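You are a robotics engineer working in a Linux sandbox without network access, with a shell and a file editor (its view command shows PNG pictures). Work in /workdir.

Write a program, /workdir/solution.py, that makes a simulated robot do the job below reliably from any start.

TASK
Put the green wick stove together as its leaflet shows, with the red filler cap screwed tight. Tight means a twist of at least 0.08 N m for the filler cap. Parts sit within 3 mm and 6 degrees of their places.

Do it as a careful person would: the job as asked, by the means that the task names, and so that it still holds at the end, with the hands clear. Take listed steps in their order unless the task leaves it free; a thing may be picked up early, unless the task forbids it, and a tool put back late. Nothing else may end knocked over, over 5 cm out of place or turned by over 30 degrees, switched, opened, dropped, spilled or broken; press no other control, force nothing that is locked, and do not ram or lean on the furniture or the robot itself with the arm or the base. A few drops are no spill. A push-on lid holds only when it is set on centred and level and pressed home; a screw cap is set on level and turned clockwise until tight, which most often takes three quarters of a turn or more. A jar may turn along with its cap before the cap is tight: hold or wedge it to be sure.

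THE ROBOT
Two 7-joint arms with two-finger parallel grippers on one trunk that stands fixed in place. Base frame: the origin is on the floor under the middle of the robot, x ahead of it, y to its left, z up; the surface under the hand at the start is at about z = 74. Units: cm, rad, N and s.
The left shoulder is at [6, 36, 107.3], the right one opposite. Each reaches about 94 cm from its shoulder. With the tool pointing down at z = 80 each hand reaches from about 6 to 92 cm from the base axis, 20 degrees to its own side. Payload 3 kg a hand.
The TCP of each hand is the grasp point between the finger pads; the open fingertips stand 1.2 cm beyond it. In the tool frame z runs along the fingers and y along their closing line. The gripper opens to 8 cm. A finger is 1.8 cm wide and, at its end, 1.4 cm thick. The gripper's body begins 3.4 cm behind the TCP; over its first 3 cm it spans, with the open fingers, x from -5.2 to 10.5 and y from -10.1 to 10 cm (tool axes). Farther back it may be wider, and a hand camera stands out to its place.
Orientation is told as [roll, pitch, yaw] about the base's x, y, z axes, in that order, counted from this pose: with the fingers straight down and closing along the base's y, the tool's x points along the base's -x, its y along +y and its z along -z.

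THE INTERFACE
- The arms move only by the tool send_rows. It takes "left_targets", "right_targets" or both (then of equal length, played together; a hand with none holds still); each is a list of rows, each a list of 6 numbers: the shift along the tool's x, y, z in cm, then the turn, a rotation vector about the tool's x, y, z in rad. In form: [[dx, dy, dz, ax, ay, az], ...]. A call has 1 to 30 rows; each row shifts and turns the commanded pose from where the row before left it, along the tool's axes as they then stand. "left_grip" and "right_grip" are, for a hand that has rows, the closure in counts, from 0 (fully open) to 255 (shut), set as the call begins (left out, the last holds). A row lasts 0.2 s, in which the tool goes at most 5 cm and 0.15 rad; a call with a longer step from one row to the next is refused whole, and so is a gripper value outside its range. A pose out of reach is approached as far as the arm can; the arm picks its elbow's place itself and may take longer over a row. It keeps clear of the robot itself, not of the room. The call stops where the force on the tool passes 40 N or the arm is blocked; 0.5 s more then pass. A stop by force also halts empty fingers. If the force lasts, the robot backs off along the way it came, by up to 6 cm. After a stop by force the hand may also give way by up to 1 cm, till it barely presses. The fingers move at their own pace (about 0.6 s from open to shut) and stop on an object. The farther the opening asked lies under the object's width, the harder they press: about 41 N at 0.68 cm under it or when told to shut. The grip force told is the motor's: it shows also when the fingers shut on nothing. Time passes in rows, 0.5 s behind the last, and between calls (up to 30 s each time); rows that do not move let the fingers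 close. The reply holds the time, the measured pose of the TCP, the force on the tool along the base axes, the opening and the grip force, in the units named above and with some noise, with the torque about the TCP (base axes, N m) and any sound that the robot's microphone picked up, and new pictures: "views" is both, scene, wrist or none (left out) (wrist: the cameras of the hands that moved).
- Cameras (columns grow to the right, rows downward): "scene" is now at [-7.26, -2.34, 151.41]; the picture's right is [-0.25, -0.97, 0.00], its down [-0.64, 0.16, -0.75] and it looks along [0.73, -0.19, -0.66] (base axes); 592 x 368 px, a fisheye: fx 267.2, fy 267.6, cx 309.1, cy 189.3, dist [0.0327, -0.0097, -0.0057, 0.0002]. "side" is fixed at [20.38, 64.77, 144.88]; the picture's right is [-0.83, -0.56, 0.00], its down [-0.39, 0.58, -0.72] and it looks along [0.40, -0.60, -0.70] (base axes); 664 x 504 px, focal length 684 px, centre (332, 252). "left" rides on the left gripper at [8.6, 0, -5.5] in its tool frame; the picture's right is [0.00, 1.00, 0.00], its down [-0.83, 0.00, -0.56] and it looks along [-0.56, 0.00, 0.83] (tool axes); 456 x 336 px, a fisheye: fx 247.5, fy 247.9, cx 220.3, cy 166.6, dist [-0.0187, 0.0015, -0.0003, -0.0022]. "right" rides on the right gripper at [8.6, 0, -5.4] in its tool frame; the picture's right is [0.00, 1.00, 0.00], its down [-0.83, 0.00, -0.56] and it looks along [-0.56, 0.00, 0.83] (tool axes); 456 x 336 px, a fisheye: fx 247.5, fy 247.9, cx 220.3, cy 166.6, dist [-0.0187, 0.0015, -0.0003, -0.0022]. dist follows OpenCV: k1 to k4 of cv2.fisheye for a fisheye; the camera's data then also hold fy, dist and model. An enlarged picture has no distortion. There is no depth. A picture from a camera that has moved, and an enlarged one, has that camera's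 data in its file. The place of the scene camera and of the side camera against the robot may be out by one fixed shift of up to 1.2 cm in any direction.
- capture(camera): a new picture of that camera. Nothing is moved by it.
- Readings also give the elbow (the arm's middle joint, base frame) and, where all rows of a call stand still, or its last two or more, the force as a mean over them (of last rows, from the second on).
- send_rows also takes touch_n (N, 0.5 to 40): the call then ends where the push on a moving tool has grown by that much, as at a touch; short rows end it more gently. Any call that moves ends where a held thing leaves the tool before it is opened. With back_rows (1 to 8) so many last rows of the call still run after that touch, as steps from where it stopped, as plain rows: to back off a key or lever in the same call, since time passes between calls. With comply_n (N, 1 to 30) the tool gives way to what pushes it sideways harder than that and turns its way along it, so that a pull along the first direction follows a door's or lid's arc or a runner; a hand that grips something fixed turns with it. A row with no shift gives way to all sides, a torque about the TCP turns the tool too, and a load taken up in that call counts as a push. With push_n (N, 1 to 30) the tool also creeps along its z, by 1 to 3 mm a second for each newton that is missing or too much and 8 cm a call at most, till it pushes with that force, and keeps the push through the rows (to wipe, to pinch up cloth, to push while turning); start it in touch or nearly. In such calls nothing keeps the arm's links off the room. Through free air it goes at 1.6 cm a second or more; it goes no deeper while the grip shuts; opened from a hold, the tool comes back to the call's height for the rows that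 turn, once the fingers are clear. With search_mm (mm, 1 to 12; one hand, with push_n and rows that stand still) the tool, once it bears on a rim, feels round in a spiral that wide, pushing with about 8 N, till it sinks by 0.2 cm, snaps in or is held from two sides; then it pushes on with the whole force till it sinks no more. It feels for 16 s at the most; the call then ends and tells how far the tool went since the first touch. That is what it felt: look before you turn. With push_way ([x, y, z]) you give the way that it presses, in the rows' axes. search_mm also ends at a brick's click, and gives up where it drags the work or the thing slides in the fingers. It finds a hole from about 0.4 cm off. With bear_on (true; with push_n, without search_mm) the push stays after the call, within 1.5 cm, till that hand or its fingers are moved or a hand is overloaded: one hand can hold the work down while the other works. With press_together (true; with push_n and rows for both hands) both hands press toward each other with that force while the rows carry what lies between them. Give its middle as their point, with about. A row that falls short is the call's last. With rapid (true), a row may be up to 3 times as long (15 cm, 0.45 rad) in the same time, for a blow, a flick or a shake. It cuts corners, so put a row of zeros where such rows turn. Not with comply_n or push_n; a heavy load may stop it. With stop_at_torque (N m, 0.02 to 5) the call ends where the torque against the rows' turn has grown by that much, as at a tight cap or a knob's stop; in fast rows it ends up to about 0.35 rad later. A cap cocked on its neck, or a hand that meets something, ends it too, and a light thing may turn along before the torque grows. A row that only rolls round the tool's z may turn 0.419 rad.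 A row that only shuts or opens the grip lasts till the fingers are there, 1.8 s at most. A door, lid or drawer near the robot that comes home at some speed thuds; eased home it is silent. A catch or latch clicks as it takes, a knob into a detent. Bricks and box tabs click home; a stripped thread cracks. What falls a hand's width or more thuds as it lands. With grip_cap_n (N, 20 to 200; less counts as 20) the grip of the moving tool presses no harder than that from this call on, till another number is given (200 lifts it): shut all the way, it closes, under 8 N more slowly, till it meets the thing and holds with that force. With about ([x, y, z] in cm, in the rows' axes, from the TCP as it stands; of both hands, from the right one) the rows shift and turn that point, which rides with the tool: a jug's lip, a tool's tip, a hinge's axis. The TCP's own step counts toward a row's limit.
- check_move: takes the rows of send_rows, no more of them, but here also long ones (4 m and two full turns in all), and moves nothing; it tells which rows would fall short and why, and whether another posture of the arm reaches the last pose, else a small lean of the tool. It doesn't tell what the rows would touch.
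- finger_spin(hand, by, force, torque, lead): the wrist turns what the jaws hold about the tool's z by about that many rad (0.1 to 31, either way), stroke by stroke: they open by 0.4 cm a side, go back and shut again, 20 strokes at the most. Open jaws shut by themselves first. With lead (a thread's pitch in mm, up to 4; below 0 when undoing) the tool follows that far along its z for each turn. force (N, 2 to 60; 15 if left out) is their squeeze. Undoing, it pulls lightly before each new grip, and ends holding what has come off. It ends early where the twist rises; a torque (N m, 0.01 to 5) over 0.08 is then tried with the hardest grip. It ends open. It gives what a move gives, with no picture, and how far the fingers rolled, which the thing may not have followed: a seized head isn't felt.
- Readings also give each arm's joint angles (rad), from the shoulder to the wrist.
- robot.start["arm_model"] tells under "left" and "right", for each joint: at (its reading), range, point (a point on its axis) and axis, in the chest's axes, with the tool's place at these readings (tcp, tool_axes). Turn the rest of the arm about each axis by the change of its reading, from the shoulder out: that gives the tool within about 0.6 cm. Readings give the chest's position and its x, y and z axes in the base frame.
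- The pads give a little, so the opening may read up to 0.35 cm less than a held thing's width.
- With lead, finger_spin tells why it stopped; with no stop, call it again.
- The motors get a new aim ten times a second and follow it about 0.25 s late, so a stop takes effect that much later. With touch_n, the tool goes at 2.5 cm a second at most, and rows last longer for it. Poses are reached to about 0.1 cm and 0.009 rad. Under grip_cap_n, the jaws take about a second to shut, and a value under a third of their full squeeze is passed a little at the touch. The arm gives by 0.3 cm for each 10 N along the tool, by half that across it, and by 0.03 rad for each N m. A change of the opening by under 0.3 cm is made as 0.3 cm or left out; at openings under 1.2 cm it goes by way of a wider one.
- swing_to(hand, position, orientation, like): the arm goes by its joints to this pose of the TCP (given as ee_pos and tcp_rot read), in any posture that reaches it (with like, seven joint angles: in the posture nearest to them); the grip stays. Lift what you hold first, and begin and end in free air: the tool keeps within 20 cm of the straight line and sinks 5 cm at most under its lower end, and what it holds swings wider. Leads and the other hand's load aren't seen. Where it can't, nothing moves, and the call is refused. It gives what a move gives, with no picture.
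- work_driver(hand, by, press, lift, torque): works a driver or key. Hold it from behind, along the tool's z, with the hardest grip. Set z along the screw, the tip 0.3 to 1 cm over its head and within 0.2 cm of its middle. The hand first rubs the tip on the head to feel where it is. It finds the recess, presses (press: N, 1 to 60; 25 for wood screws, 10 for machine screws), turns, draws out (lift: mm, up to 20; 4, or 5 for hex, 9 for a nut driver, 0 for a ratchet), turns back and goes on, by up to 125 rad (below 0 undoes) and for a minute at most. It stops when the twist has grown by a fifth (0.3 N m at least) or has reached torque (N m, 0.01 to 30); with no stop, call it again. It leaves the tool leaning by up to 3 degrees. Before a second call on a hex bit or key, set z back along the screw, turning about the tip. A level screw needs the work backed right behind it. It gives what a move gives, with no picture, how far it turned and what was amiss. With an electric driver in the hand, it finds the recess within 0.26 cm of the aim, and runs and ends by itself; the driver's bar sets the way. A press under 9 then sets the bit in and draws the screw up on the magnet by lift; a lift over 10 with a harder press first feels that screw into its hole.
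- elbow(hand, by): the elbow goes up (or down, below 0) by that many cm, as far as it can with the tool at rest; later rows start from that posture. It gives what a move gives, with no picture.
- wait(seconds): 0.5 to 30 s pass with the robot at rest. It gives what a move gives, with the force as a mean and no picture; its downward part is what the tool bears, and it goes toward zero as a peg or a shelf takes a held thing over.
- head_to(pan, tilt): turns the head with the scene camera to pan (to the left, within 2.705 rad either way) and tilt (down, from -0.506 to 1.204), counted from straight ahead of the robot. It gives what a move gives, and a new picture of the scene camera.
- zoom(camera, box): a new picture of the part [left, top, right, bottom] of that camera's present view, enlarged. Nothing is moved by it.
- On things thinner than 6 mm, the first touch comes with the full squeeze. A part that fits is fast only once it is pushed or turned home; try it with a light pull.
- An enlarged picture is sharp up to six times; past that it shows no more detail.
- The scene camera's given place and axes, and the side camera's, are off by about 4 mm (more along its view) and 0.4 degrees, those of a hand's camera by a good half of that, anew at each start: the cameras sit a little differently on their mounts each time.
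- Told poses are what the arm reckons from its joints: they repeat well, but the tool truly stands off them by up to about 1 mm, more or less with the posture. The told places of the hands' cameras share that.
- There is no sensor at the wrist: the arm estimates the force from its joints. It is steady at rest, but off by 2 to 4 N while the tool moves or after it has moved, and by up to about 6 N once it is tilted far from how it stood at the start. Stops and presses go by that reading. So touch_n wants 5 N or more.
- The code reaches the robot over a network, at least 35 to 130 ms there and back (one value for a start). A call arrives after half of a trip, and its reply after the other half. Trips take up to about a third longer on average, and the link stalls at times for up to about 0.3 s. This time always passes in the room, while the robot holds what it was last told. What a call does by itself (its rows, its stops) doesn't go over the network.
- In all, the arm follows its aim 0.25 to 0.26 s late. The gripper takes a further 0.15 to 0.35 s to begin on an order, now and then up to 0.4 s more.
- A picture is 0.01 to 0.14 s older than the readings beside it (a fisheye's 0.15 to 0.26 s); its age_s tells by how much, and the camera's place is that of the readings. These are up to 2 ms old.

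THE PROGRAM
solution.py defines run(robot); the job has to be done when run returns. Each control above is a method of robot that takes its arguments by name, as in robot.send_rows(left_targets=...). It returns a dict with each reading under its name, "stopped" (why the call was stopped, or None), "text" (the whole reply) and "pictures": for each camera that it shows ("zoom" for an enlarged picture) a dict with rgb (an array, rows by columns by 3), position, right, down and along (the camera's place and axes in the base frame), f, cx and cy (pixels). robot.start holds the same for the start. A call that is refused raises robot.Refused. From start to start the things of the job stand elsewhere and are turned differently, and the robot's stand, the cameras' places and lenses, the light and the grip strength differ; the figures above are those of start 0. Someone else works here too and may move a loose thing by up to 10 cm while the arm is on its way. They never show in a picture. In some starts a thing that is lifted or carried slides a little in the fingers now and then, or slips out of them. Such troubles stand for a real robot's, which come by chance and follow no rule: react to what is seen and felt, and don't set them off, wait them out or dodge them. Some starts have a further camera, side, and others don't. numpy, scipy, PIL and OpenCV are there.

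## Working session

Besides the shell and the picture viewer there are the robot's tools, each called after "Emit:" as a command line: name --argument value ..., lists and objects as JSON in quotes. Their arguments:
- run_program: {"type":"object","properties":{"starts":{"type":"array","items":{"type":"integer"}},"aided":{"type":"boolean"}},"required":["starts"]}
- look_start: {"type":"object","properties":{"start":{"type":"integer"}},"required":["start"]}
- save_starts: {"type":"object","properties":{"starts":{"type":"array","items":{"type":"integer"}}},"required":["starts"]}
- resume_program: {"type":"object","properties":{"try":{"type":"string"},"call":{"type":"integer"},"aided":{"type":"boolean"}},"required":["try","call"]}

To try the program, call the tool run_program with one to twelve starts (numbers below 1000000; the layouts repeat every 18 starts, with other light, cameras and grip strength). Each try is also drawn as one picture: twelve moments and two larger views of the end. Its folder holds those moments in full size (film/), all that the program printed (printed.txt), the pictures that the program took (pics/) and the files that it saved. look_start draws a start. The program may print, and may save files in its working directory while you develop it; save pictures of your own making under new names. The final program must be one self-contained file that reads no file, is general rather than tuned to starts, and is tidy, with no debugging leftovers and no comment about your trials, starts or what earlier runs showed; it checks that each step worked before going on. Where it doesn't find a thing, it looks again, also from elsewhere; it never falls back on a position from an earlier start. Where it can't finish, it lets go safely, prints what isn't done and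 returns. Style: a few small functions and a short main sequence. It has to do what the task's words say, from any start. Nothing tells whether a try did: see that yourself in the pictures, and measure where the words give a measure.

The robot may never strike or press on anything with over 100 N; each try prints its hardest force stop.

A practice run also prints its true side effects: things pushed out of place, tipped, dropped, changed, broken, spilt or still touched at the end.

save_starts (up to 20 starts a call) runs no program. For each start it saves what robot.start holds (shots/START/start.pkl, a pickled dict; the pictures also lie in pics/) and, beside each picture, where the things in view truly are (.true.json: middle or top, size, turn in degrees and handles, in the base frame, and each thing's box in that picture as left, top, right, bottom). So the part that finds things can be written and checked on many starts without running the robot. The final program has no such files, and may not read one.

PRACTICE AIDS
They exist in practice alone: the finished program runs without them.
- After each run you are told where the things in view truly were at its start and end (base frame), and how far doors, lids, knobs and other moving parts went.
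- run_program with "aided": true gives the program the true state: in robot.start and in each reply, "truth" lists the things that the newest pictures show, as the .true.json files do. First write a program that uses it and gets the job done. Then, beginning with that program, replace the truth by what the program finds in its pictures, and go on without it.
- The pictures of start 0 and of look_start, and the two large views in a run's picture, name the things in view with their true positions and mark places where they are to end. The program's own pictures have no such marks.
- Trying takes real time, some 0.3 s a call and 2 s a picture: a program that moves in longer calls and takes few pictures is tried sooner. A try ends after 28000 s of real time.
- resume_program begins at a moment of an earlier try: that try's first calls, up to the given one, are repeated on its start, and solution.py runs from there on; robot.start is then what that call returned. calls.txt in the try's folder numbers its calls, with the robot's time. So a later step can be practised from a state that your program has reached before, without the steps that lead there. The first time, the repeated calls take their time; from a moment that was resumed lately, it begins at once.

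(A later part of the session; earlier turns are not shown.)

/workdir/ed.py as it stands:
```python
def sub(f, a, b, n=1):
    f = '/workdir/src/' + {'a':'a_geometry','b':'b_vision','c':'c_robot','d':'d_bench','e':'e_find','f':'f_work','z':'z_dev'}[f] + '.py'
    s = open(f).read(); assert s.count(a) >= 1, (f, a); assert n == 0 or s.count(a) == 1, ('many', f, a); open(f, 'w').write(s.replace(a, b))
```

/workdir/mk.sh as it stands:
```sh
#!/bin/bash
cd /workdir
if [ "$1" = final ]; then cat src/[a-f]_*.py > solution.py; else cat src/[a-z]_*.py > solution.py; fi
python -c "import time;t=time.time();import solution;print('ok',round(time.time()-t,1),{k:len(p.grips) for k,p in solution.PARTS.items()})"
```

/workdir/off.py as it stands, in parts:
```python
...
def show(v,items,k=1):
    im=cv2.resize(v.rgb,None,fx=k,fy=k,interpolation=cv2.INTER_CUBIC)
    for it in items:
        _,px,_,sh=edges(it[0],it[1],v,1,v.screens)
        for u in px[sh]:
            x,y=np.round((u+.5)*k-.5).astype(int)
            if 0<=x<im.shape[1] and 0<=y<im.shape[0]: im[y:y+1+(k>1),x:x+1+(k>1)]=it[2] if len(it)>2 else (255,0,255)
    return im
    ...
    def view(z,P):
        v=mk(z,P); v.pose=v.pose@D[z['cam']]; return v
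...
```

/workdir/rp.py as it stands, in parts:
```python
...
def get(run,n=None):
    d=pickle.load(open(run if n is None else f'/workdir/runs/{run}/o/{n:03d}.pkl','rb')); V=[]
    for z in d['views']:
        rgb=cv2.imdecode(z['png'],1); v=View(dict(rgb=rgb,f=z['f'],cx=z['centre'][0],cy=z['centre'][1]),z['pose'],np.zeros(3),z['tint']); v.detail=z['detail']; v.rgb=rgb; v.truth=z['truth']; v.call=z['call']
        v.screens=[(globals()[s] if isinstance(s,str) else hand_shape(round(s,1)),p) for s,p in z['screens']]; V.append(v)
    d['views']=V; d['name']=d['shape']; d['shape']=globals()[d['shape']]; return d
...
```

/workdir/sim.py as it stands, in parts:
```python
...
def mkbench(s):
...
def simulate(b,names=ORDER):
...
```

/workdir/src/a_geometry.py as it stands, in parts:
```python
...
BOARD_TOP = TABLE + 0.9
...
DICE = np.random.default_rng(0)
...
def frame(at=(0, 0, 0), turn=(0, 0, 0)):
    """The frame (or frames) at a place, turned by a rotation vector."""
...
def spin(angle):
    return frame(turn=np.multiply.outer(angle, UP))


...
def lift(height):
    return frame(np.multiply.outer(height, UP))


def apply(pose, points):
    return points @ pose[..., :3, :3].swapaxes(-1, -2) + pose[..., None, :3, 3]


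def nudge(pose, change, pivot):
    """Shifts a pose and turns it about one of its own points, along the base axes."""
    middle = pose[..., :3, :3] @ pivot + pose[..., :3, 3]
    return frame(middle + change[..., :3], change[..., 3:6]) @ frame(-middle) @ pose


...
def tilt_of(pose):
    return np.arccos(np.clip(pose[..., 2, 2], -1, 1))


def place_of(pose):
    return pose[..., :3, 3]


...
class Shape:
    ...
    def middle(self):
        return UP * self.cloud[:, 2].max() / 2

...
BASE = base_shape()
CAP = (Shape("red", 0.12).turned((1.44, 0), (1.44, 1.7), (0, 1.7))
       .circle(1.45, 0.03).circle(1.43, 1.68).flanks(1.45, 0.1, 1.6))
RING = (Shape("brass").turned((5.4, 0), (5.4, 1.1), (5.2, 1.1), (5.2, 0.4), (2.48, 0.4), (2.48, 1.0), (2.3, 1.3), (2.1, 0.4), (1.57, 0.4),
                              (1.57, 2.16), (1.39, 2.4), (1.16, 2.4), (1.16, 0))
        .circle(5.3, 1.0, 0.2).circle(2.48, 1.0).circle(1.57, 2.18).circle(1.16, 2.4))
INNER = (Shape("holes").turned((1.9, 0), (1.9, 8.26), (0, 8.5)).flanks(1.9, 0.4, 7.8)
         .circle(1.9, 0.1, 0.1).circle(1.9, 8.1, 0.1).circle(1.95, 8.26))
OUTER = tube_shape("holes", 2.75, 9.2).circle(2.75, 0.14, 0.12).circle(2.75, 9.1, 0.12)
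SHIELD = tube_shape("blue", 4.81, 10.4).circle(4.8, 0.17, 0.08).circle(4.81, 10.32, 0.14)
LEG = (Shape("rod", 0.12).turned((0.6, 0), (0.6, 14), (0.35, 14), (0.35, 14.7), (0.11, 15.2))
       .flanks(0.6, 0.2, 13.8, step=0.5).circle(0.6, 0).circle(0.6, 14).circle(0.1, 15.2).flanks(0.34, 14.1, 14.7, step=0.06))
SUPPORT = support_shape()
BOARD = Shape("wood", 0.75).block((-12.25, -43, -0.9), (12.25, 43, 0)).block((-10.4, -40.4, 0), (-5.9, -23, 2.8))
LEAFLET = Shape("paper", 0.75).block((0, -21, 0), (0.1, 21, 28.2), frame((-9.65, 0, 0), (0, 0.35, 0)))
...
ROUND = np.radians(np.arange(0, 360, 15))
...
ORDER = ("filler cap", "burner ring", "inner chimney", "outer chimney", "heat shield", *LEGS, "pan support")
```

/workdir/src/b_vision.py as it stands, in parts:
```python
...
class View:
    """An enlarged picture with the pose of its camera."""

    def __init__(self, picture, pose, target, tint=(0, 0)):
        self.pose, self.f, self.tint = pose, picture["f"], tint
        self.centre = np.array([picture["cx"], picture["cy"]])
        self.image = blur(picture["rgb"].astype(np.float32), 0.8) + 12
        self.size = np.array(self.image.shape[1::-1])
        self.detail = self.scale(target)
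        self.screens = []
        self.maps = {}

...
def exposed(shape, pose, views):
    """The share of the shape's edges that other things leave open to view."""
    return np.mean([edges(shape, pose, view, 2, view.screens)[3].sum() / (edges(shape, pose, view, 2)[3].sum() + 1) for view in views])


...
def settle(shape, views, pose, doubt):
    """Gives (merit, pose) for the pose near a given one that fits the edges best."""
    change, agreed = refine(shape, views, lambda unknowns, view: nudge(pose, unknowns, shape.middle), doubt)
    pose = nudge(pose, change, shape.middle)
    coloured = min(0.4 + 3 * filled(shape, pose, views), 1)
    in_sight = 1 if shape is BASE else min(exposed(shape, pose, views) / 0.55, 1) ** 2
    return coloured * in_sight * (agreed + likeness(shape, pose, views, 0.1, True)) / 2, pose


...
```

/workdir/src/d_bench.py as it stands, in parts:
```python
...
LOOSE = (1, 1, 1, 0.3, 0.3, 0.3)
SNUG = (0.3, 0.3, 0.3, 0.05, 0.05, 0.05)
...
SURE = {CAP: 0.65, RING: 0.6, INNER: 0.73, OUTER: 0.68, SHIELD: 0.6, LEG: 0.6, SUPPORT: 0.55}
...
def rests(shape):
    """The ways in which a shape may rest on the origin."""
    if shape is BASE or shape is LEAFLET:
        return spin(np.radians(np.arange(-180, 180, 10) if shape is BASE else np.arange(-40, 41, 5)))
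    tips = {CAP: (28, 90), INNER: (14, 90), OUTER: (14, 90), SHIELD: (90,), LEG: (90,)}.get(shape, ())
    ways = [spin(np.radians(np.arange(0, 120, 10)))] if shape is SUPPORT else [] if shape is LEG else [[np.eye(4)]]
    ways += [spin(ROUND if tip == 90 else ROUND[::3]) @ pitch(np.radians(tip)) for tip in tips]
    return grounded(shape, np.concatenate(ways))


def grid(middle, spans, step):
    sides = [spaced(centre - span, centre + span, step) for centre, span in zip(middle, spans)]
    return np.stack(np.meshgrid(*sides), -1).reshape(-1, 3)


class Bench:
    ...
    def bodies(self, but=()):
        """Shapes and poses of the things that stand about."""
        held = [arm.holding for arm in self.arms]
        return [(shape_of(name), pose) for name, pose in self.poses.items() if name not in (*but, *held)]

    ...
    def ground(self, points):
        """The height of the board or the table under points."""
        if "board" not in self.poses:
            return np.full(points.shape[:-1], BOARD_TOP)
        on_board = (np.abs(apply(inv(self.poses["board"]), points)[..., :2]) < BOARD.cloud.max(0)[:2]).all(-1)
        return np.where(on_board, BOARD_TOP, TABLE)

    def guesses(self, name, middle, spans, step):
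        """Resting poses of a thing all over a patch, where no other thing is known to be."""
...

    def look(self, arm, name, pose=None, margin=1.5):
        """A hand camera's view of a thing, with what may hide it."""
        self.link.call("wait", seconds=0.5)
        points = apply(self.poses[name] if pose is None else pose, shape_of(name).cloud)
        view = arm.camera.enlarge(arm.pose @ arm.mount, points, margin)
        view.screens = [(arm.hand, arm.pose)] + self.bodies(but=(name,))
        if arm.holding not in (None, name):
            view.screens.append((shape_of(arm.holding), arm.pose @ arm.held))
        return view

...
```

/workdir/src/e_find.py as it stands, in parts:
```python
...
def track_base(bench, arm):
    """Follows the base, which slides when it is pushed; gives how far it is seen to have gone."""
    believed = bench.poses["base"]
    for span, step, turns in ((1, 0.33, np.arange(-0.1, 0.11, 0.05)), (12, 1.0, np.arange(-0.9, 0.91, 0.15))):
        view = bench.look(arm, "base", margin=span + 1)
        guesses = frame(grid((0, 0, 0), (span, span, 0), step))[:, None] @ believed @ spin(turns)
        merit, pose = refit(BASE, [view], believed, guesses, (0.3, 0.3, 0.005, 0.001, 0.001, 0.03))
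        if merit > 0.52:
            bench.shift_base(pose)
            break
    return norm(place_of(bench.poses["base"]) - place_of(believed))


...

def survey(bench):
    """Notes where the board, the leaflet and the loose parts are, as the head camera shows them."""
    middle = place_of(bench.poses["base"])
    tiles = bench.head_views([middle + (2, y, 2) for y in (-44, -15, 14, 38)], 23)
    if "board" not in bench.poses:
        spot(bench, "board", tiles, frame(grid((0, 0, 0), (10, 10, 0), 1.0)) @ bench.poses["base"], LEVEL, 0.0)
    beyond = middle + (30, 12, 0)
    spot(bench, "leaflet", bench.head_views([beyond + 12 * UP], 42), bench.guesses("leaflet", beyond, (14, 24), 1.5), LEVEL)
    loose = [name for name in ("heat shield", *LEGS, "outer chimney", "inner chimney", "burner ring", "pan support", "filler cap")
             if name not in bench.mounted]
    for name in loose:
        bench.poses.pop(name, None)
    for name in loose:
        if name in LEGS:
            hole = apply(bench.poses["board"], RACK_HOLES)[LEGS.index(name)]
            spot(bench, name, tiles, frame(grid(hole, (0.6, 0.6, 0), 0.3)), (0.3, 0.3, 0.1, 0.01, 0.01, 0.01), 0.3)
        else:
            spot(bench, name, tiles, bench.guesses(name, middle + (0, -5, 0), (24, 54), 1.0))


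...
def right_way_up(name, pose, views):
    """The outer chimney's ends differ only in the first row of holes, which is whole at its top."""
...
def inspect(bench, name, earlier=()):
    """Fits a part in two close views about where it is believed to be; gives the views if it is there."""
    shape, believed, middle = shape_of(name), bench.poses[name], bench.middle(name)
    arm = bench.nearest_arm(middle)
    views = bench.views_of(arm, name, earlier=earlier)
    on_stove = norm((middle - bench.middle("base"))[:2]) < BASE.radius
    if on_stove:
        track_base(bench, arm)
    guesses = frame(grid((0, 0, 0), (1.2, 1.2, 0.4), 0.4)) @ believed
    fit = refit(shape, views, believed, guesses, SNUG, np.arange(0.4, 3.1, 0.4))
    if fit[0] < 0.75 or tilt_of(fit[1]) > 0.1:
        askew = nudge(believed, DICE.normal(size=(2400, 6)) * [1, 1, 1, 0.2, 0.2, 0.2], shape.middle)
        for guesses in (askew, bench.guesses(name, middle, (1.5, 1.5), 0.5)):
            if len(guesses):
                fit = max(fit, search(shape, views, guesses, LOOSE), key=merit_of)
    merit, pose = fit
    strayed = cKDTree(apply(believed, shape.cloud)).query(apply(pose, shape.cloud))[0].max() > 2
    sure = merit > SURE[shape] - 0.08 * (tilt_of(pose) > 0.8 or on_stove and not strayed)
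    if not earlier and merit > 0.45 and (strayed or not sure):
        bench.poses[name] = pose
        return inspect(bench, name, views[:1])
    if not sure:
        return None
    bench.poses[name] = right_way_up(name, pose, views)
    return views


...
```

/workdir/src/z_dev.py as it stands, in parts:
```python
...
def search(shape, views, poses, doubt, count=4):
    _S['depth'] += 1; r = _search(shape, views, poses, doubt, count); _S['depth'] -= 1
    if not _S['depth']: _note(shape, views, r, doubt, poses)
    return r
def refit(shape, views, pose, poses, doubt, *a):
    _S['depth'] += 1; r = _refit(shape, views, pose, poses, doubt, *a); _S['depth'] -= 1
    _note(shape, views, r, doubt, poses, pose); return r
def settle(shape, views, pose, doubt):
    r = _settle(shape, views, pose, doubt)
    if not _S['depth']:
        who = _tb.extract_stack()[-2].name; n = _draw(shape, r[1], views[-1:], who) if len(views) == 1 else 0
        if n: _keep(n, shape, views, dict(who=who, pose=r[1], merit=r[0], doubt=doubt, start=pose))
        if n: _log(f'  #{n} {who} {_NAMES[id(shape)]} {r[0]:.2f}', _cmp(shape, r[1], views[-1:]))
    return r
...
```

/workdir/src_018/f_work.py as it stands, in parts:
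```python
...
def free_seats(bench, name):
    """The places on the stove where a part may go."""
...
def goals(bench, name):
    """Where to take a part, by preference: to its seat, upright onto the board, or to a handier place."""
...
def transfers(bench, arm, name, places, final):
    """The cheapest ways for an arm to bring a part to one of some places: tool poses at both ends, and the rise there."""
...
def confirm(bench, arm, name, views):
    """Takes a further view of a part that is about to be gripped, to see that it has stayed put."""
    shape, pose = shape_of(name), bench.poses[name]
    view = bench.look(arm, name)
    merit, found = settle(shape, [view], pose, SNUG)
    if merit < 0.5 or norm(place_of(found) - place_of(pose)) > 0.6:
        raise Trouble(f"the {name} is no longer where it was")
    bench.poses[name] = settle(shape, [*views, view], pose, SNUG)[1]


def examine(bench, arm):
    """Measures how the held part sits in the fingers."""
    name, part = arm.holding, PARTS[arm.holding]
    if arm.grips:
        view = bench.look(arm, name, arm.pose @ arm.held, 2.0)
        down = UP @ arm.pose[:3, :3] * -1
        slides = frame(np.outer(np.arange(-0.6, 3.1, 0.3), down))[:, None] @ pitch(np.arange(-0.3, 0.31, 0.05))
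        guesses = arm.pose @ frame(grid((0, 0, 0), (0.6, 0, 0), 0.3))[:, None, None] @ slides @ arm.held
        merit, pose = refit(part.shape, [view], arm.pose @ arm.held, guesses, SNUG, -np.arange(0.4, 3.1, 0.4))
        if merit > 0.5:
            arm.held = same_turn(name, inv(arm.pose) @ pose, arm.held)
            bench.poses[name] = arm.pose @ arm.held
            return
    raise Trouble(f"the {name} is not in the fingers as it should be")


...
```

```bash
cd /workdir; grep -h -B12 "\] survey" runs/01[789]*/log.txt | grep "spot stove leg" | awk '{print $7}' | sort -n | head -12 | tr '\n' ' '; echo; python - <<'E'
from ed import sub
sub('b','''        self.screens = []
''','''        self.screens, self.share = [], 0.75
''')
sub('b','''    """An enlarged picture with the pose of its camera."""''','''    """An enlarged picture: its camera's pose, what may screen a thing in it, and the share of that thing that should show."""''')
sub('b','''    in_sight = 1 if shape is BASE else min(exposed(shape, pose, views) / 0.55, 1) ** 2''','''    in_sight = min(exposed(shape, pose, views) / views[-1].share, 1) ** 2''')
sub('d','''    def look(self, arm, name, pose=None, margin=1.5):''','''    def look(self, arm, name, pose=None, margin=1.5, share=0.75):''')
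sub('d','''        view.screens = [(arm.hand, arm.pose)] + self.bodies(but=(name,))''','''        view.screens, view.share = [(arm.hand, arm.pose)] + self.bodies(but=(name,)), share''')
sub('e','''bench.look(arm, "base", margin=span + 1)''','''bench.look(arm, "base", margin=span + 1, share=0.1)''')
sub('f','''    view = bench.look(arm, name)
''','''    view = bench.look(arm, name, share=0.4)
''')
sub('f','''bench.look(arm, name, arm.pose @ arm.held, 2.0)''','''bench.look(arm, name, arm.pose @ arm.held, 2.0, share=0.4)''')
sub('d','''LEG: (90,)}''','''LEG: (77, 90, 103)}''')
sub('d','''spin(ROUND if tip == 90 else ROUND[::3])''','''spin(ROUND if tip > 45 else ROUND[::3])''')
sub('e','''    sure = merit > SURE[shape] - 0.08 * (tilt_of(pose) > 0.8 or on_stove and not strayed)
''','''    sunk = (bench.ground(points) - points[:, 2]).max() > 0.6
    sure = not sunk and merit > SURE[shape] - 0.08 * (tilt_of(pose) > 0.8 or on_stove and not strayed)
''')
sub('e','''    strayed = cKDTree(apply(believed, shape.cloud)).query(apply(pose, shape.cloud))[0].max() > 2
''','''    points = apply(pose, shape.cloud)
    strayed = cKDTree(apply(believed, shape.cloud)).query(points)[0].max() > 2
''')
sub('e','''        survey(bench)
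        if name in bench.poses:
            yield
    bench.poses.pop''','''    survey(bench)
    if name in bench.poses:
        yield
    bench.poses.pop''')
E
./mk.sh; cat > t20.py <<'E'
from sim import *
d=get('019_start12',95); b=mkbench(12); n='first leg'
for m in ORDER[:5]: b.poses[m]=free_seats(b,m)[0]; b.mounted.append(m)
b.poses[n]=d['pose']; print(d['pose'])
for places,final in goals(b,n):
    print(len(places),final,[len(transfers(b,a,n,places,final)) for a in b.arms])
print([o for _,o in simulate(b,[n])])
for k in (76,84,91,95,103):
    d=get('019_start12',k); print(k,round(d['merit'],2),exposed(LEG,d['pose'],d['views']),settle(LEG,d['views'],d['pose'],SNUG)[0])
E
python t20.py; sed -n '/400 603s/,/410 620s/p' runs/019_start12/log.txt | cut -c1-200 | tail -8
```

```text
-0.01 -0.01 0.01 0.32 0.41 0.43 0.48 0.50 0.50 0.58 0.60 0.62 
ok 0.3 {'filler cap': 59, 'burner ring': 15, 'inner chimney': 79, 'outer chimney': 68, 'heat shield': 54, 'pan support': 26, 'first leg': 107, 'second leg': 107, 'third leg': 107}
[[  0.21  -0.04   0.98  47.68]
 [ -0.01  -1.    -0.04 -30.39]
 [  0.98   0.    -0.21  78.4 ]
 [  0.     0.     0.     1.  ]]
1 True [0, 0]
10 False [16, 25]
[['r12>0 g13.0 to [ 51. -39.] t90 6s', 'r45>45 g13.1']]
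76 0.55 0.7098014888337469 0.49069070216595656
84 0.61 0.6778688524590164 0.5281012787726617
91 0.6 0.9838667707520166 0.6053716803384692
95 0.58 0.9837387625594923 0.5801578105826366
103 0.61 0.7395964691046658 0.597904331756583
[400 603s]   #89 inspect stove leg 0.52 [ 55.07 -30.83  75.98] tilt 97.4 err [-0.03 -0.13 -0.92] true tilt 103
[400 603s]   #90 inspect stove leg 0.58 [ 53.04 -30.72  76.8 ] tilt 120.8 err [-2.06 -0.02 -0.1 ] true tilt 103
[400 603s]   #91 inspect stove leg 0.60 [ 55.17 -30.74  76.84] tilt 102.8 err [ 0.07 -0.04 -0.06] true tilt 103
[400 603s] is_seated first leg False [ -7.24 -26.05   3.65]
[400 603s] TROUBLE there is no way to take the first leg
[403 610s] recover
[410 620s]   #92 inspect stove leg 0.57 [ 55.11 -30.72  76.79] tilt 101.9 err [ 0.01 -0.02 -0.11] true tilt 103
```

```bash
cd /workdir; grep "spot" runs/019_start12/log.txt | head -12 | cut -c1-150; cat > t20.py <<'E'
from sim import *
d=get('019_start12',95); b=mkbench(12); n='first leg'
v=d['views'][-1]
names={id(BOARD):['board'],id(LEAFLET):['leaflet'],id(BASE):['base'],id(CAP):['filler cap'],id(RING):['burner ring'],id(INNER):['inner chimney'],id(OUTER):['outer chimney'],id(SHIELD):['heat shield'],id(SUPPORT):['pan support'],id(LEG):['second leg','third leg']}
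for s,p in v.screens[1:]:
    m=names[id(s)].pop(0); print(m,place_of(p),place_of(b.poses[m])); b.poses[m]=p
b.mounted=list(ORDER[:5])
b.poses[n]=d['pose']
for places,final in goals(b,n):
    print(len(places),final,[len(transfers(b,a,n,places,final)) for a in b.arms])
print([o for _,o in simulate(b,[n])])
E
python t20.py
```

```text
[48 74s]   #6 spot stove parts board 0.68 [55.64 -5.09 76.29] tilt 0.1
[50 77s]   #7 spot stove leaflet 0.75 [87.35 13.68 87.25] tilt 0.1
[50 77s]   #8 spot heat shield 0.83 [ 62.06 -36.62  80.65] tilt 0.6 err [-0.74  0.38  0.55] true tilt 0
[50 77s]   #9 spot stove leg 0.73 [ 47.12 -30.43  82.46] tilt 0.8 err [ 0.22 -0.13 -0.04] true tilt 0
[50 77s]   #10 spot stove leg 0.74 [ 46.91 -36.22  82.46] tilt 0.3 err [ 0.11 -0.12 -0.04] true tilt 0
[50 77s]   #11 spot stove leg 0.75 [ 46.78 -42.05  82.48] tilt 1.1 err [ 0.18 -0.15 -0.02] true tilt 0
[50 77s]   #12 spot outer chimney 0.81 [ 65.58 -24.58  79.82] tilt 0.2 err [-0.32  0.12  0.32] true tilt 0
[50 77s]   #13 spot inner chimney 0.89 [ 42.99 -20.31  79.23] tilt 0.5 err [-0.01 -0.01  0.13] true tilt 0
[50 77s]   #14 spot burner ring 0.84 [51.78 12.1  76.  ] tilt 0.4 err [ 0.08  0.1  -0.1 ] true tilt 0
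[50 77s]   #15 spot pan support 0.74 [50.53 33.83 76.35] tilt 0.2 err [-0.23 -0.1   0.25] true tilt 0
[50 77s]   #16 spot filler cap 0.89 [66.69 14.32 75.87] tilt 0.5 err [-0.21  0.02  0.17] true tilt 0
base [55.75 -4.59 74.9 ] [55.7 -4.6 74.9]
board [55.64 -5.09 74.89] [55.7 -4.6 74.9]
leaflet [87.34 13.69 74.  ] [88.7  7.4 74. ]
heat shield [55.73 -4.47 82.52] [ 62.8 -37.   74.9]
second leg [ 46.94 -36.24  74.86] [ 46.45 -36.    74.9 ]
third leg [ 46.89 -42.15  74.88] [ 46.25 -41.79  74.9 ]
outer chimney [55.77 -4.57 82.54] [ 65.9 -24.7  74.9]
inner chimney [55.79 -4.65 82.5 ] [ 43.   -20.3   74.85]
burner ring [55.72 -4.58 82.12] [51.7 12.  74.9]
pan support [50.53 33.83 75.15] [50.3 34.7 74.9]
filler cap [48.33 -4.39 79.98] [66.9  14.3  74.85]
1 True [0, 0]
0 False [0, 0]
[['NO WAY']]
```

```bash
cd /workdir; python - <<'E'
from ed import sub
sub('e','''    sunk = (bench.ground(points) - points[:, 2]).max() > 0.6
    sure = not sunk and merit''','''    sunk = max(bench.ground(points).min() - points[:, 2].min(), 0)
    sure = sunk < 0.6 and merit''')
sub('e','''    bench.poses[name] = right_way_up(name, pose, views)''','''    bench.poses[name] = lift(sunk) @ right_way_up(name, pose, views)''')
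sub('f','''43 - border, 0), 1.5))
''','''43 - border, 0), 1.5))
    places[:, 2] = BOARD_TOP
''')
E
./mk.sh; python t20.py | tail -3; cat > t21.py <<'E'
from rp import *
class B(Bench):
    def __init__(s,v):
        s.arms=[]; s.poses={}
        for sh,p in v.screens[1:]:
            if sh is BOARD: s.poses['board']=p
for run,ks in (('019_start12',(72,75,79,82,86,89,92,95,98,101,105)),('019_start3',(99,102))):
  for k in ks:
    d=get(run,k); V=d['views']; b=B(V[0]); believed=d['start']; middle=apply(believed,LEG.middle[None])[0]
    fit=refit(LEG,V,believed,frame(grid((0,0,0),(1.2,1.2,.4),.4))@believed,SNUG,np.arange(.4,3.1,.4))
    askew = nudge(believed, DICE.normal(size=(2400, 6)) * [1, 1, 1, 0.2, 0.2, 0.2], LEG.middle)
    for g in (askew,b.guesses('first leg',middle,(1.5,1.5),.5)):
        if len(g): fit=max(fit,search(LEG,V,g,LOOSE),key=merit_of)
    t=[t for t in V[0].truth if t['name']=='stove leg' and t['tilt']>20]
    print(run,k,round(fit[0],2),apply(fit[1],LEG.middle[None])[0]-t[0]['centre'] if t else None,np.degrees(tilt_of(fit[1])).round(),t[0]['tilt'] if t else None)
E
python t21.py
```

```text
ok 0.3 {'filler cap': 59, 'burner ring': 15, 'inner chimney': 79, 'outer chimney': 68, 'heat shield': 54, 'pan support': 26, 'first leg': 107, 'second leg': 107, 'third leg': 107}
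1 True [0, 0]
10 False [14, 25]
[['r12>0 g13.0 to [ 51. -40.] t90 6s', 'r45>45 g13.1']]
019_start12 72 0.52 [-3.98 -0.89  3.61] 9.0 103
019_start12 75 0.47 [-1.15  0.2  -0.03] 93.0 103
019_start12 79 0.51 [-1.15  0.02  0.18] 78.0 103
019_start12 82 0.65 [ 0.04 -0.04 -0.07] 103.0 103
019_start12 86 0.54 [ 0.16 -0.07 -0.13] 104.0 103
019_start12 89 0.52 [-0.03 -0.13 -0.92] 97.0 103
019_start12 92 0.58 [ 0.   -0.03 -0.08] 102.0 103
019_start12 95 0.58 [-0.   -0.01 -0.1 ] 102.0 103
019_start12 98 0.58 [ 0.   -0.02 -0.12] 102.0 103
019_start12 101 0.59 [-0.13  0.23 -1.42] 95.0 103
019_start12 105 0.47 [-1.55  0.07  0.77] 118.0 103
019_start3 99 0.69 [-0.71 -3.74  1.86] 47.0 90
019_start3 102 0.59 [-0.05 -2.33 -0.24] 91.0 90
```

```bash
cd /workdir; sed -i "s/^_DROP = .*/_DROP = ('second leg', 'third leg')/" src/z_dev.py; ./mk.sh
```

```text
ok 0.3 {'filler cap': 59, 'burner ring': 15, 'inner chimney': 79, 'outer chimney': 68, 'heat shield': 54, 'pan support': 26, 'first leg': 107, 'second leg': 107, 'third leg': 107}
```

Emit:
run_program --starts '[9,12,14,15,16,17]' --aided true

```text
start 9: the program ran to its end; ended at 1302 s after 855 calls; force stops 1, the hardest at 40 N; side effects: none; picture: runs/020_start9/film.png
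truly, at the start (base frame, cm): stove base middle [47.9, -4.7, 79.3], turned -90.0 degrees; burner ring middle [43.4, 11.8, 76.1], turned -90.0 degrees; inner chimney middle [40.1, -25.1, 79.1], turned 168.0 degrees; outer chimney middle [59.9, -21.3, 79.5], turned 18.0 degrees; heat shield middle [58.6, -38.5, 80.1], turned -90.0 degrees; stove leg middle [40.0, -30.7, 82.5], turned -90.0 degrees; stove leg middle [40.0, -36.5, 82.5], turned -90.0 degrees; stove leg middle [40.0, -42.3, 82.5], turned -90.0 degrees; pan support middle [51.0, 32.4, 76.1], turned 83.0 degrees; filler cap middle [36.3, 25.3, 75.7], turned 133.0 degrees; stove parts board middle [47.9, -4.7, 75.8], turned -90.0 degrees; sieve disc middle [59.5, -58.5, 75.0], turned -90.0 degrees; stove leaflet middle [76.6, 9.8, 87.3], turned -92.0 degrees; pulp bag middle [73.5, -58.5, 77.2], turned -90.0 degrees
truly, at the end (base frame, cm): stove base middle [47.7, -4.5, 79.3], turned -92.0 degrees; burner ring middle [47.7, -4.5, 83.3], turned -91.0 degrees; inner chimney middle [47.8, -4.6, 86.7], turned -165.0 degrees; outer chimney middle [47.7, -4.5, 87.1], turned 63.0 degrees; heat shield middle [47.8, -4.4, 87.7], turned -58.0 degrees; stove leg middle [55.6, -4.7, 87.5], turned 134.0 degrees; stove leg middle [43.7, 2.6, 87.5], turned -91.0 degrees; stove leg middle [43.3, -11.3, 87.5], turned -71.0 degrees; pan support middle [47.0, -3.7, 95.1], turned 28.0 degrees; filler cap middle [40.3, -4.3, 80.8], turned 153.0 degrees
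Trouble: the right hand did not get there: the held thing left the tool (test).
Trouble: the second leg is not in the fingers as it should be.
Trouble: the second leg is not in the fingers as it should be.
Trouble: the right hand did not get there: the held thing left the tool (test).
Trouble: the pan support does not go into its seat.
The stove is assembled.

start 12: the program ran to its end; ended at 855 s after 582 calls; force stops 0; side effects: none; picture: runs/020_start12/film.png
truly, at the start (base frame, cm): stove base middle [55.7, -4.6, 79.3], turned -92.0 degrees; burner ring middle [51.7, 12.0, 76.1], turned -92.0 degrees; inner chimney middle [43.0, -20.3, 79.1], turned -1.0 degrees; outer chimney middle [65.9, -24.7, 79.5], turned -148.0 degrees; heat shield middle [62.8, -37.0, 80.1], turned 19.0 degrees; stove leg middle [46.9, -30.3, 82.5], turned -92.0 degrees; stove leg middle [46.8, -36.1, 82.5], turned -92.0 degrees; stove leg middle [46.6, -41.9, 82.5], turned -92.0 degrees; pan support middle [50.3, 34.7, 76.1], turned 31.0 degrees; filler cap middle [66.9, 14.3, 75.7], turned 164.0 degrees; stove parts board middle [55.7, -4.6, 75.8], turned -92.0 degrees; stove leaflet middle [86.8, 13.7, 87.3], turned -95.0 degrees
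truly, at the end (base frame, cm): stove base middle [55.6, -4.6, 79.3], turned -91.0 degrees; burner ring middle [55.5, -4.6, 83.3], turned -78.0 degrees; inner chimney middle [55.5, -4.6, 86.7], turned -1.0 degrees; outer chimney middle [55.5, -4.6, 87.1], turned 16.0 degrees; heat shield middle [55.5, -4.5, 87.7], turned 69.0 degrees; stove leg middle [63.5, -4.8, 87.5], turned 28.0 degrees; stove leg middle [51.6, 2.4, 87.5], turned 180.0 degrees; stove leg middle [51.3, -11.5, 87.5], turned -67.0 degrees; pan support middle [55.1, -3.8, 95.1], turned 29.0 degrees; filler cap middle [48.2, -4.5, 80.8], turned 137.0 degrees
Trouble: the right hand did not get there: the held thing left the tool (test).
Trouble: the right hand did not get there: the held thing left the tool (test).
The stove is assembled.

start 14: the program ran to its end; ended at 2848 s after 1989 calls; force stops 8, the hardest at 87 N; side effects: none; picture: runs/020_start14/film.png
truly, at the start (base frame, cm): stove base middle [45.7, -4.0, 79.3], turned -90.0 degrees; burner ring middle [41.3, 12.5, 76.1], turned -90.0 degrees; inner chimney middle [41.9, -24.9, 79.1], turned -20.0 degrees; outer chimney middle [57.2, -21.9, 79.5], turned -123.0 degrees; heat shield middle [46.3, -38.4, 80.1], turned 26.0 degrees; stove leg middle [37.5, -30.0, 82.5], turned -90.0 degrees; stove leg middle [37.5, -35.8, 82.5], turned -90.0 degrees; stove leg middle [37.4, -41.6, 82.5], turned -90.0 degrees; pan support middle [50.1, 31.6, 76.1], turned -162.0 degrees; filler cap middle [54.4, 14.8, 75.7], turned 156.0 degrees; stove leaflet middle [79.3, 11.3, 87.3], turned -84.0 degrees; sieve disc middle [59.5, -58.5, 75.0], turned -90.0 degrees; stove parts board middle [45.7, -4.0, 75.8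], turned -90.0 degrees
truly, at the end (base frame, cm): stove base middle [45.6, -4.0, 79.3], turned -91.0 degrees; burner ring middle [45.7, -3.9, 83.3], turned -84.0 degrees; inner chimney middle [45.6, -3.9, 86.7], turned -26.0 degrees; outer chimney middle [45.7, -3.8, 87.1], turned -94.0 degrees; heat shield middle [45.7, -3.8, 87.7], turned 35.0 degrees; stove leg middle [53.6, -4.1, 87.5], turned 23.0 degrees; stove leg middle [41.5, 3.1, 87.5], turned 89.0 degrees; stove leg middle [37.5, -34.1, 78.3], turned 0.0 degrees; pan support middle [50.1, 31.6, 76.1], turned -162.0 degrees; filler cap middle [38.2, -3.8, 80.8], turned -113.0 degrees
truly, parts that move: light switch rocker turns from -7 (shut) to 7 (open) degrees: 7 at the start, 7 to 7 on the way, 7 at the end
Trouble: the right hand did not get there: the held thing left the tool (test).
Trouble: the second leg is no longer where it was.
Trouble: the second leg is no longer where it was.
Trouble: the second leg is not in the fingers as it should be.
Trouble: the second leg is not in the fingers as it should be.
Trouble: the second leg is not in the fingers as it should be.
Trouble: the second leg is not in the fingers as it should be.
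Trouble: the second leg is not in the fingers as it should be.
Trouble: the second leg is not in the fingers as it should be.
Trouble: the second leg is not in the fingers as it should be.
Trouble: the right hand did not get there: the held thing left the tool (test).
Trouble: the third leg is nowhere to be seen.
Trouble: the third leg is nowhere to be seen.
Trouble: the third leg is nowhere to be seen.
Trouble: the third leg is nowhere to be seen.
Trouble: the third leg is nowhere to be seen.
Trouble: there is no way to take the third leg.
Trouble: there is no way to take the third leg.
Trouble: the third leg is nowhere to be seen.
Trouble: the third leg is nowhere to be seen.
Trouble: the third leg is nowhere to be seen.
Trouble: the right hand did not get there: stopped in row 6 (right hand): the force on the tool passed its limit at 52 N (the readings are from after the stop); the commanded pose is now the measured one.
Trouble: the third leg is nowhere to be seen.
Trouble: the third leg is nowhere to be seen.
Not done: third leg, pan support

start 15: the program ran to its end; ended at 907 s after 590 calls; force stops 0; side effects: none; picture: runs/020_start15/film.png
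truly, at the start (base frame, cm): stove base middle [54.8, -5.4, 79.3], turned -93.0 degrees; burner ring middle [51.2, 11.3, 76.1], turned -93.0 degrees; inner chimney middle [50.8, -21.7, 79.1], turned 117.0 degrees; outer chimney middle [63.4, -24.1, 79.5], turned -172.0 degrees; heat shield middle [60.5, -38.8, 80.1], turned 145.0 degrees; stove leg middle [45.4, -30.9, 82.5], turned -93.0 degrees; stove leg middle [45.0, -36.7, 82.5], turned -93.0 degrees; stove leg middle [44.7, -42.5, 82.5], turned -93.0 degrees; pan support middle [48.1, 31.8, 76.1], turned 110.0 degrees; filler cap middle [66.6, 14.8, 75.7], turned -76.0 degrees; stove leaflet middle [90.5, 7.0, 87.3], turned -80.0 degrees; stove parts board middle [54.8, -5.4, 75.8], turned -93.0 degrees
truly, at the end (base frame, cm): stove base middle [54.8, -5.4, 79.3], turned -93.0 degrees; burner ring middle [54.8, -5.5, 83.3], turned -77.0 degrees; inner chimney middle [54.8, -5.4, 86.7], turned 168.0 degrees; outer chimney middle [54.9, -5.4, 87.1], turned -9.0 degrees; heat shield middle [54.8, -5.4, 87.7], turned -169.0 degrees; stove leg middle [62.7, -5.9, 87.5], turned 135.0 degrees; stove leg middle [51.0, 1.8, 87.5], turned 166.0 degrees; stove leg middle [50.3, -12.1, 87.5], turned -73.0 degrees; pan support middle [54.2, -4.6, 95.1], turned 27.0 degrees; filler cap middle [47.4, -5.0, 80.8], turned -47.0 degrees
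Trouble: the right hand did not get there: the held thing left the tool (test).
Trouble: the right hand did not get there: the held thing left the tool (test).
The stove is assembled.

start 16: the program ran to its end; ended at 1112 s after 707 calls; force stops 5, the hardest at 47 N; side effects: none; picture: runs/020_start16/film.png
truly, at the start (base frame, cm): stove base middle [49.7, 4.1, 79.3], turned -88.0 degrees; burner ring middle [39.5, 22.4, 76.1], turned -169.0 degrees; inner chimney middle [41.9, -38.8, 79.1], turned 117.0 degrees; outer chimney middle [45.8, -14.1, 79.5], turned 77.0 degrees; heat shield middle [52.8, -30.4, 80.1], turned 152.0 degrees; stove leg middle [42.8, -22.2, 82.5], turned -88.0 degrees; stove leg middle [43.0, -28.0, 82.5], turned -88.0 degrees; stove leg middle [43.3, -33.8, 82.5], turned -88.0 degrees; pan support middle [45.4, 40.8, 76.1], turned 168.0 degrees; filler cap middle [57.8, 22.2, 75.7], turned 4.0 degrees; stove leaflet middle [82.2, 21.9, 87.3], turned -106.0 degrees; sieve disc middle [64.5, -48.5, 75.0], turned -90.0 degrees; stove parts board middle [49.7, 4.1, 75.8], turned -88.0 degrees; pulp bag middle [78.5, -48.5, 77.2], turned -90.0 degrees
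truly, at the end (base frame, cm): stove base middle [49.7, 4.1, 79.3], turned -88.0 degrees; burner ring middle [49.7, 4.1, 83.3], turned -178.0 degrees; inner chimney middle [49.7, 4.1, 86.7], turned 137.0 degrees; outer chimney middle [49.6, 4.0, 87.1], turned 140.0 degrees; heat shield middle [49.6, 4.2, 87.7], turned -167.0 degrees; stove leg middle [57.7, 4.4, 87.5], turned 32.0 degrees; stove leg middle [51.3, -26.1, 76.9], turned -80.0 degrees; stove leg middle [43.2, -33.8, 82.5], turned -88.0 degrees; pan support middle [45.4, 40.8, 76.1], turned 168.0 degrees; filler cap middle [42.3, 3.8, 80.8], turned 61.0 degrees
Trouble: the right hand did not get there: the held thing left the tool (test).
Trouble: the second leg is not in the fingers as it should be.
Trouble: the right hand did not get there: stopped in row 5 (right hand): the held thing left the tool; the commanded pose is now the measured one.
Trouble: the second leg is not in the fingers as it should be.
Trouble: the second leg is not in the fingers as it should be.
Trouble: the second leg is not in the fingers as it should be.
Trouble: the second leg is not in the fingers as it should be.
Trouble: the second leg is not in the fingers as it should be.
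Trouble: the second leg is not in the fingers as it should be.
Trouble: the second leg is not in the fingers as it should be.
Trouble: the second leg is not in the fingers as it should be.
Trouble: the second leg is not in the fingers as it should be.
Trouble: the second leg is not in the fingers as it should be.
Trouble: the second leg is not in the fingers as it should be.
Not done: second leg, third leg, pan support

start 17: the program ran to its end; ended at 2013 s after 1462 calls; force stops 0; side effects: none; picture: runs/020_start17/film.png
truly, at the start (base frame, cm): stove base middle [56.0, 11.2, 79.3], turned -91.0 degrees; burner ring middle [51.7, 27.7, 76.1], turned -91.0 degrees; inner chimney middle [48.6, -8.7, 79.1], turned -140.0 degrees; outer chimney middle [66.4, -7.3, 79.5], turned -59.0 degrees; heat shield middle [54.6, -25.2, 80.1], turned -5.0 degrees; stove leg middle [47.6, -14.7, 82.5], turned -91.0 degrees; stove leg middle [47.5, -20.5, 82.5], turned -91.0 degrees; stove leg middle [47.4, -26.3, 82.5], turned -91.0 degrees; pan support middle [49.4, 45.1, 76.1], turned 164.0 degrees; filler cap middle [63.8, 33.1, 75.7], turned -11.0 degrees; stove parts board middle [56.0, 11.2, 75.8], turned -91.0 degrees; sieve disc middle [69.5, -43.5, 75.0], turned -90.0 degrees; stove leaflet middle [84.4, 23.6, 87.3], turned -86.0 degrees
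truly, at the end (base frame, cm): stove base middle [55.9, 11.2, 79.3], turned -91.0 degrees; burner ring middle [56.0, 11.3, 83.3], turned -77.0 degrees; inner chimney middle [55.9, 11.2, 86.7], turned -166.0 degrees; outer chimney middle [55.8, 11.2, 87.1], turned -41.0 degrees; heat shield middle [55.9, 11.3, 87.7], turned -88.0 degrees; stove leg middle [63.9, 11.1, 87.5], turned 29.0 degrees; stove leg middle [16.5, -15.0, 5.2], turned 85.0 degrees; stove leg middle [47.4, -26.3, 82.5], turned -91.0 degrees; pan support middle [49.4, 45.1, 76.1], turned 164.0 degrees; filler cap middle [48.5, 11.4, 80.8], turned 49.0 degrees
Trouble: the right hand did not get there: the held thing left the tool (test).
Trouble: the second leg is nowhere to be seen.
Trouble: the second leg is nowhere to be seen.
Trouble: the second leg is nowhere to be seen.
Trouble: there is no way to take the second leg.
Trouble: the second leg is nowhere to be seen.
Trouble: the second leg is nowhere to be seen.
Trouble: the second leg is nowhere to be seen.
Trouble: the second leg is nowhere to be seen.
Trouble: the second leg is nowhere to be seen.
Trouble: the second leg is nowhere to be seen.
Trouble: there is no way to take the second leg.
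Trouble: the second leg is nowhere to be seen.
Trouble: the second leg is nowhere to be seen.
Not done: second leg, third leg, pan support
```

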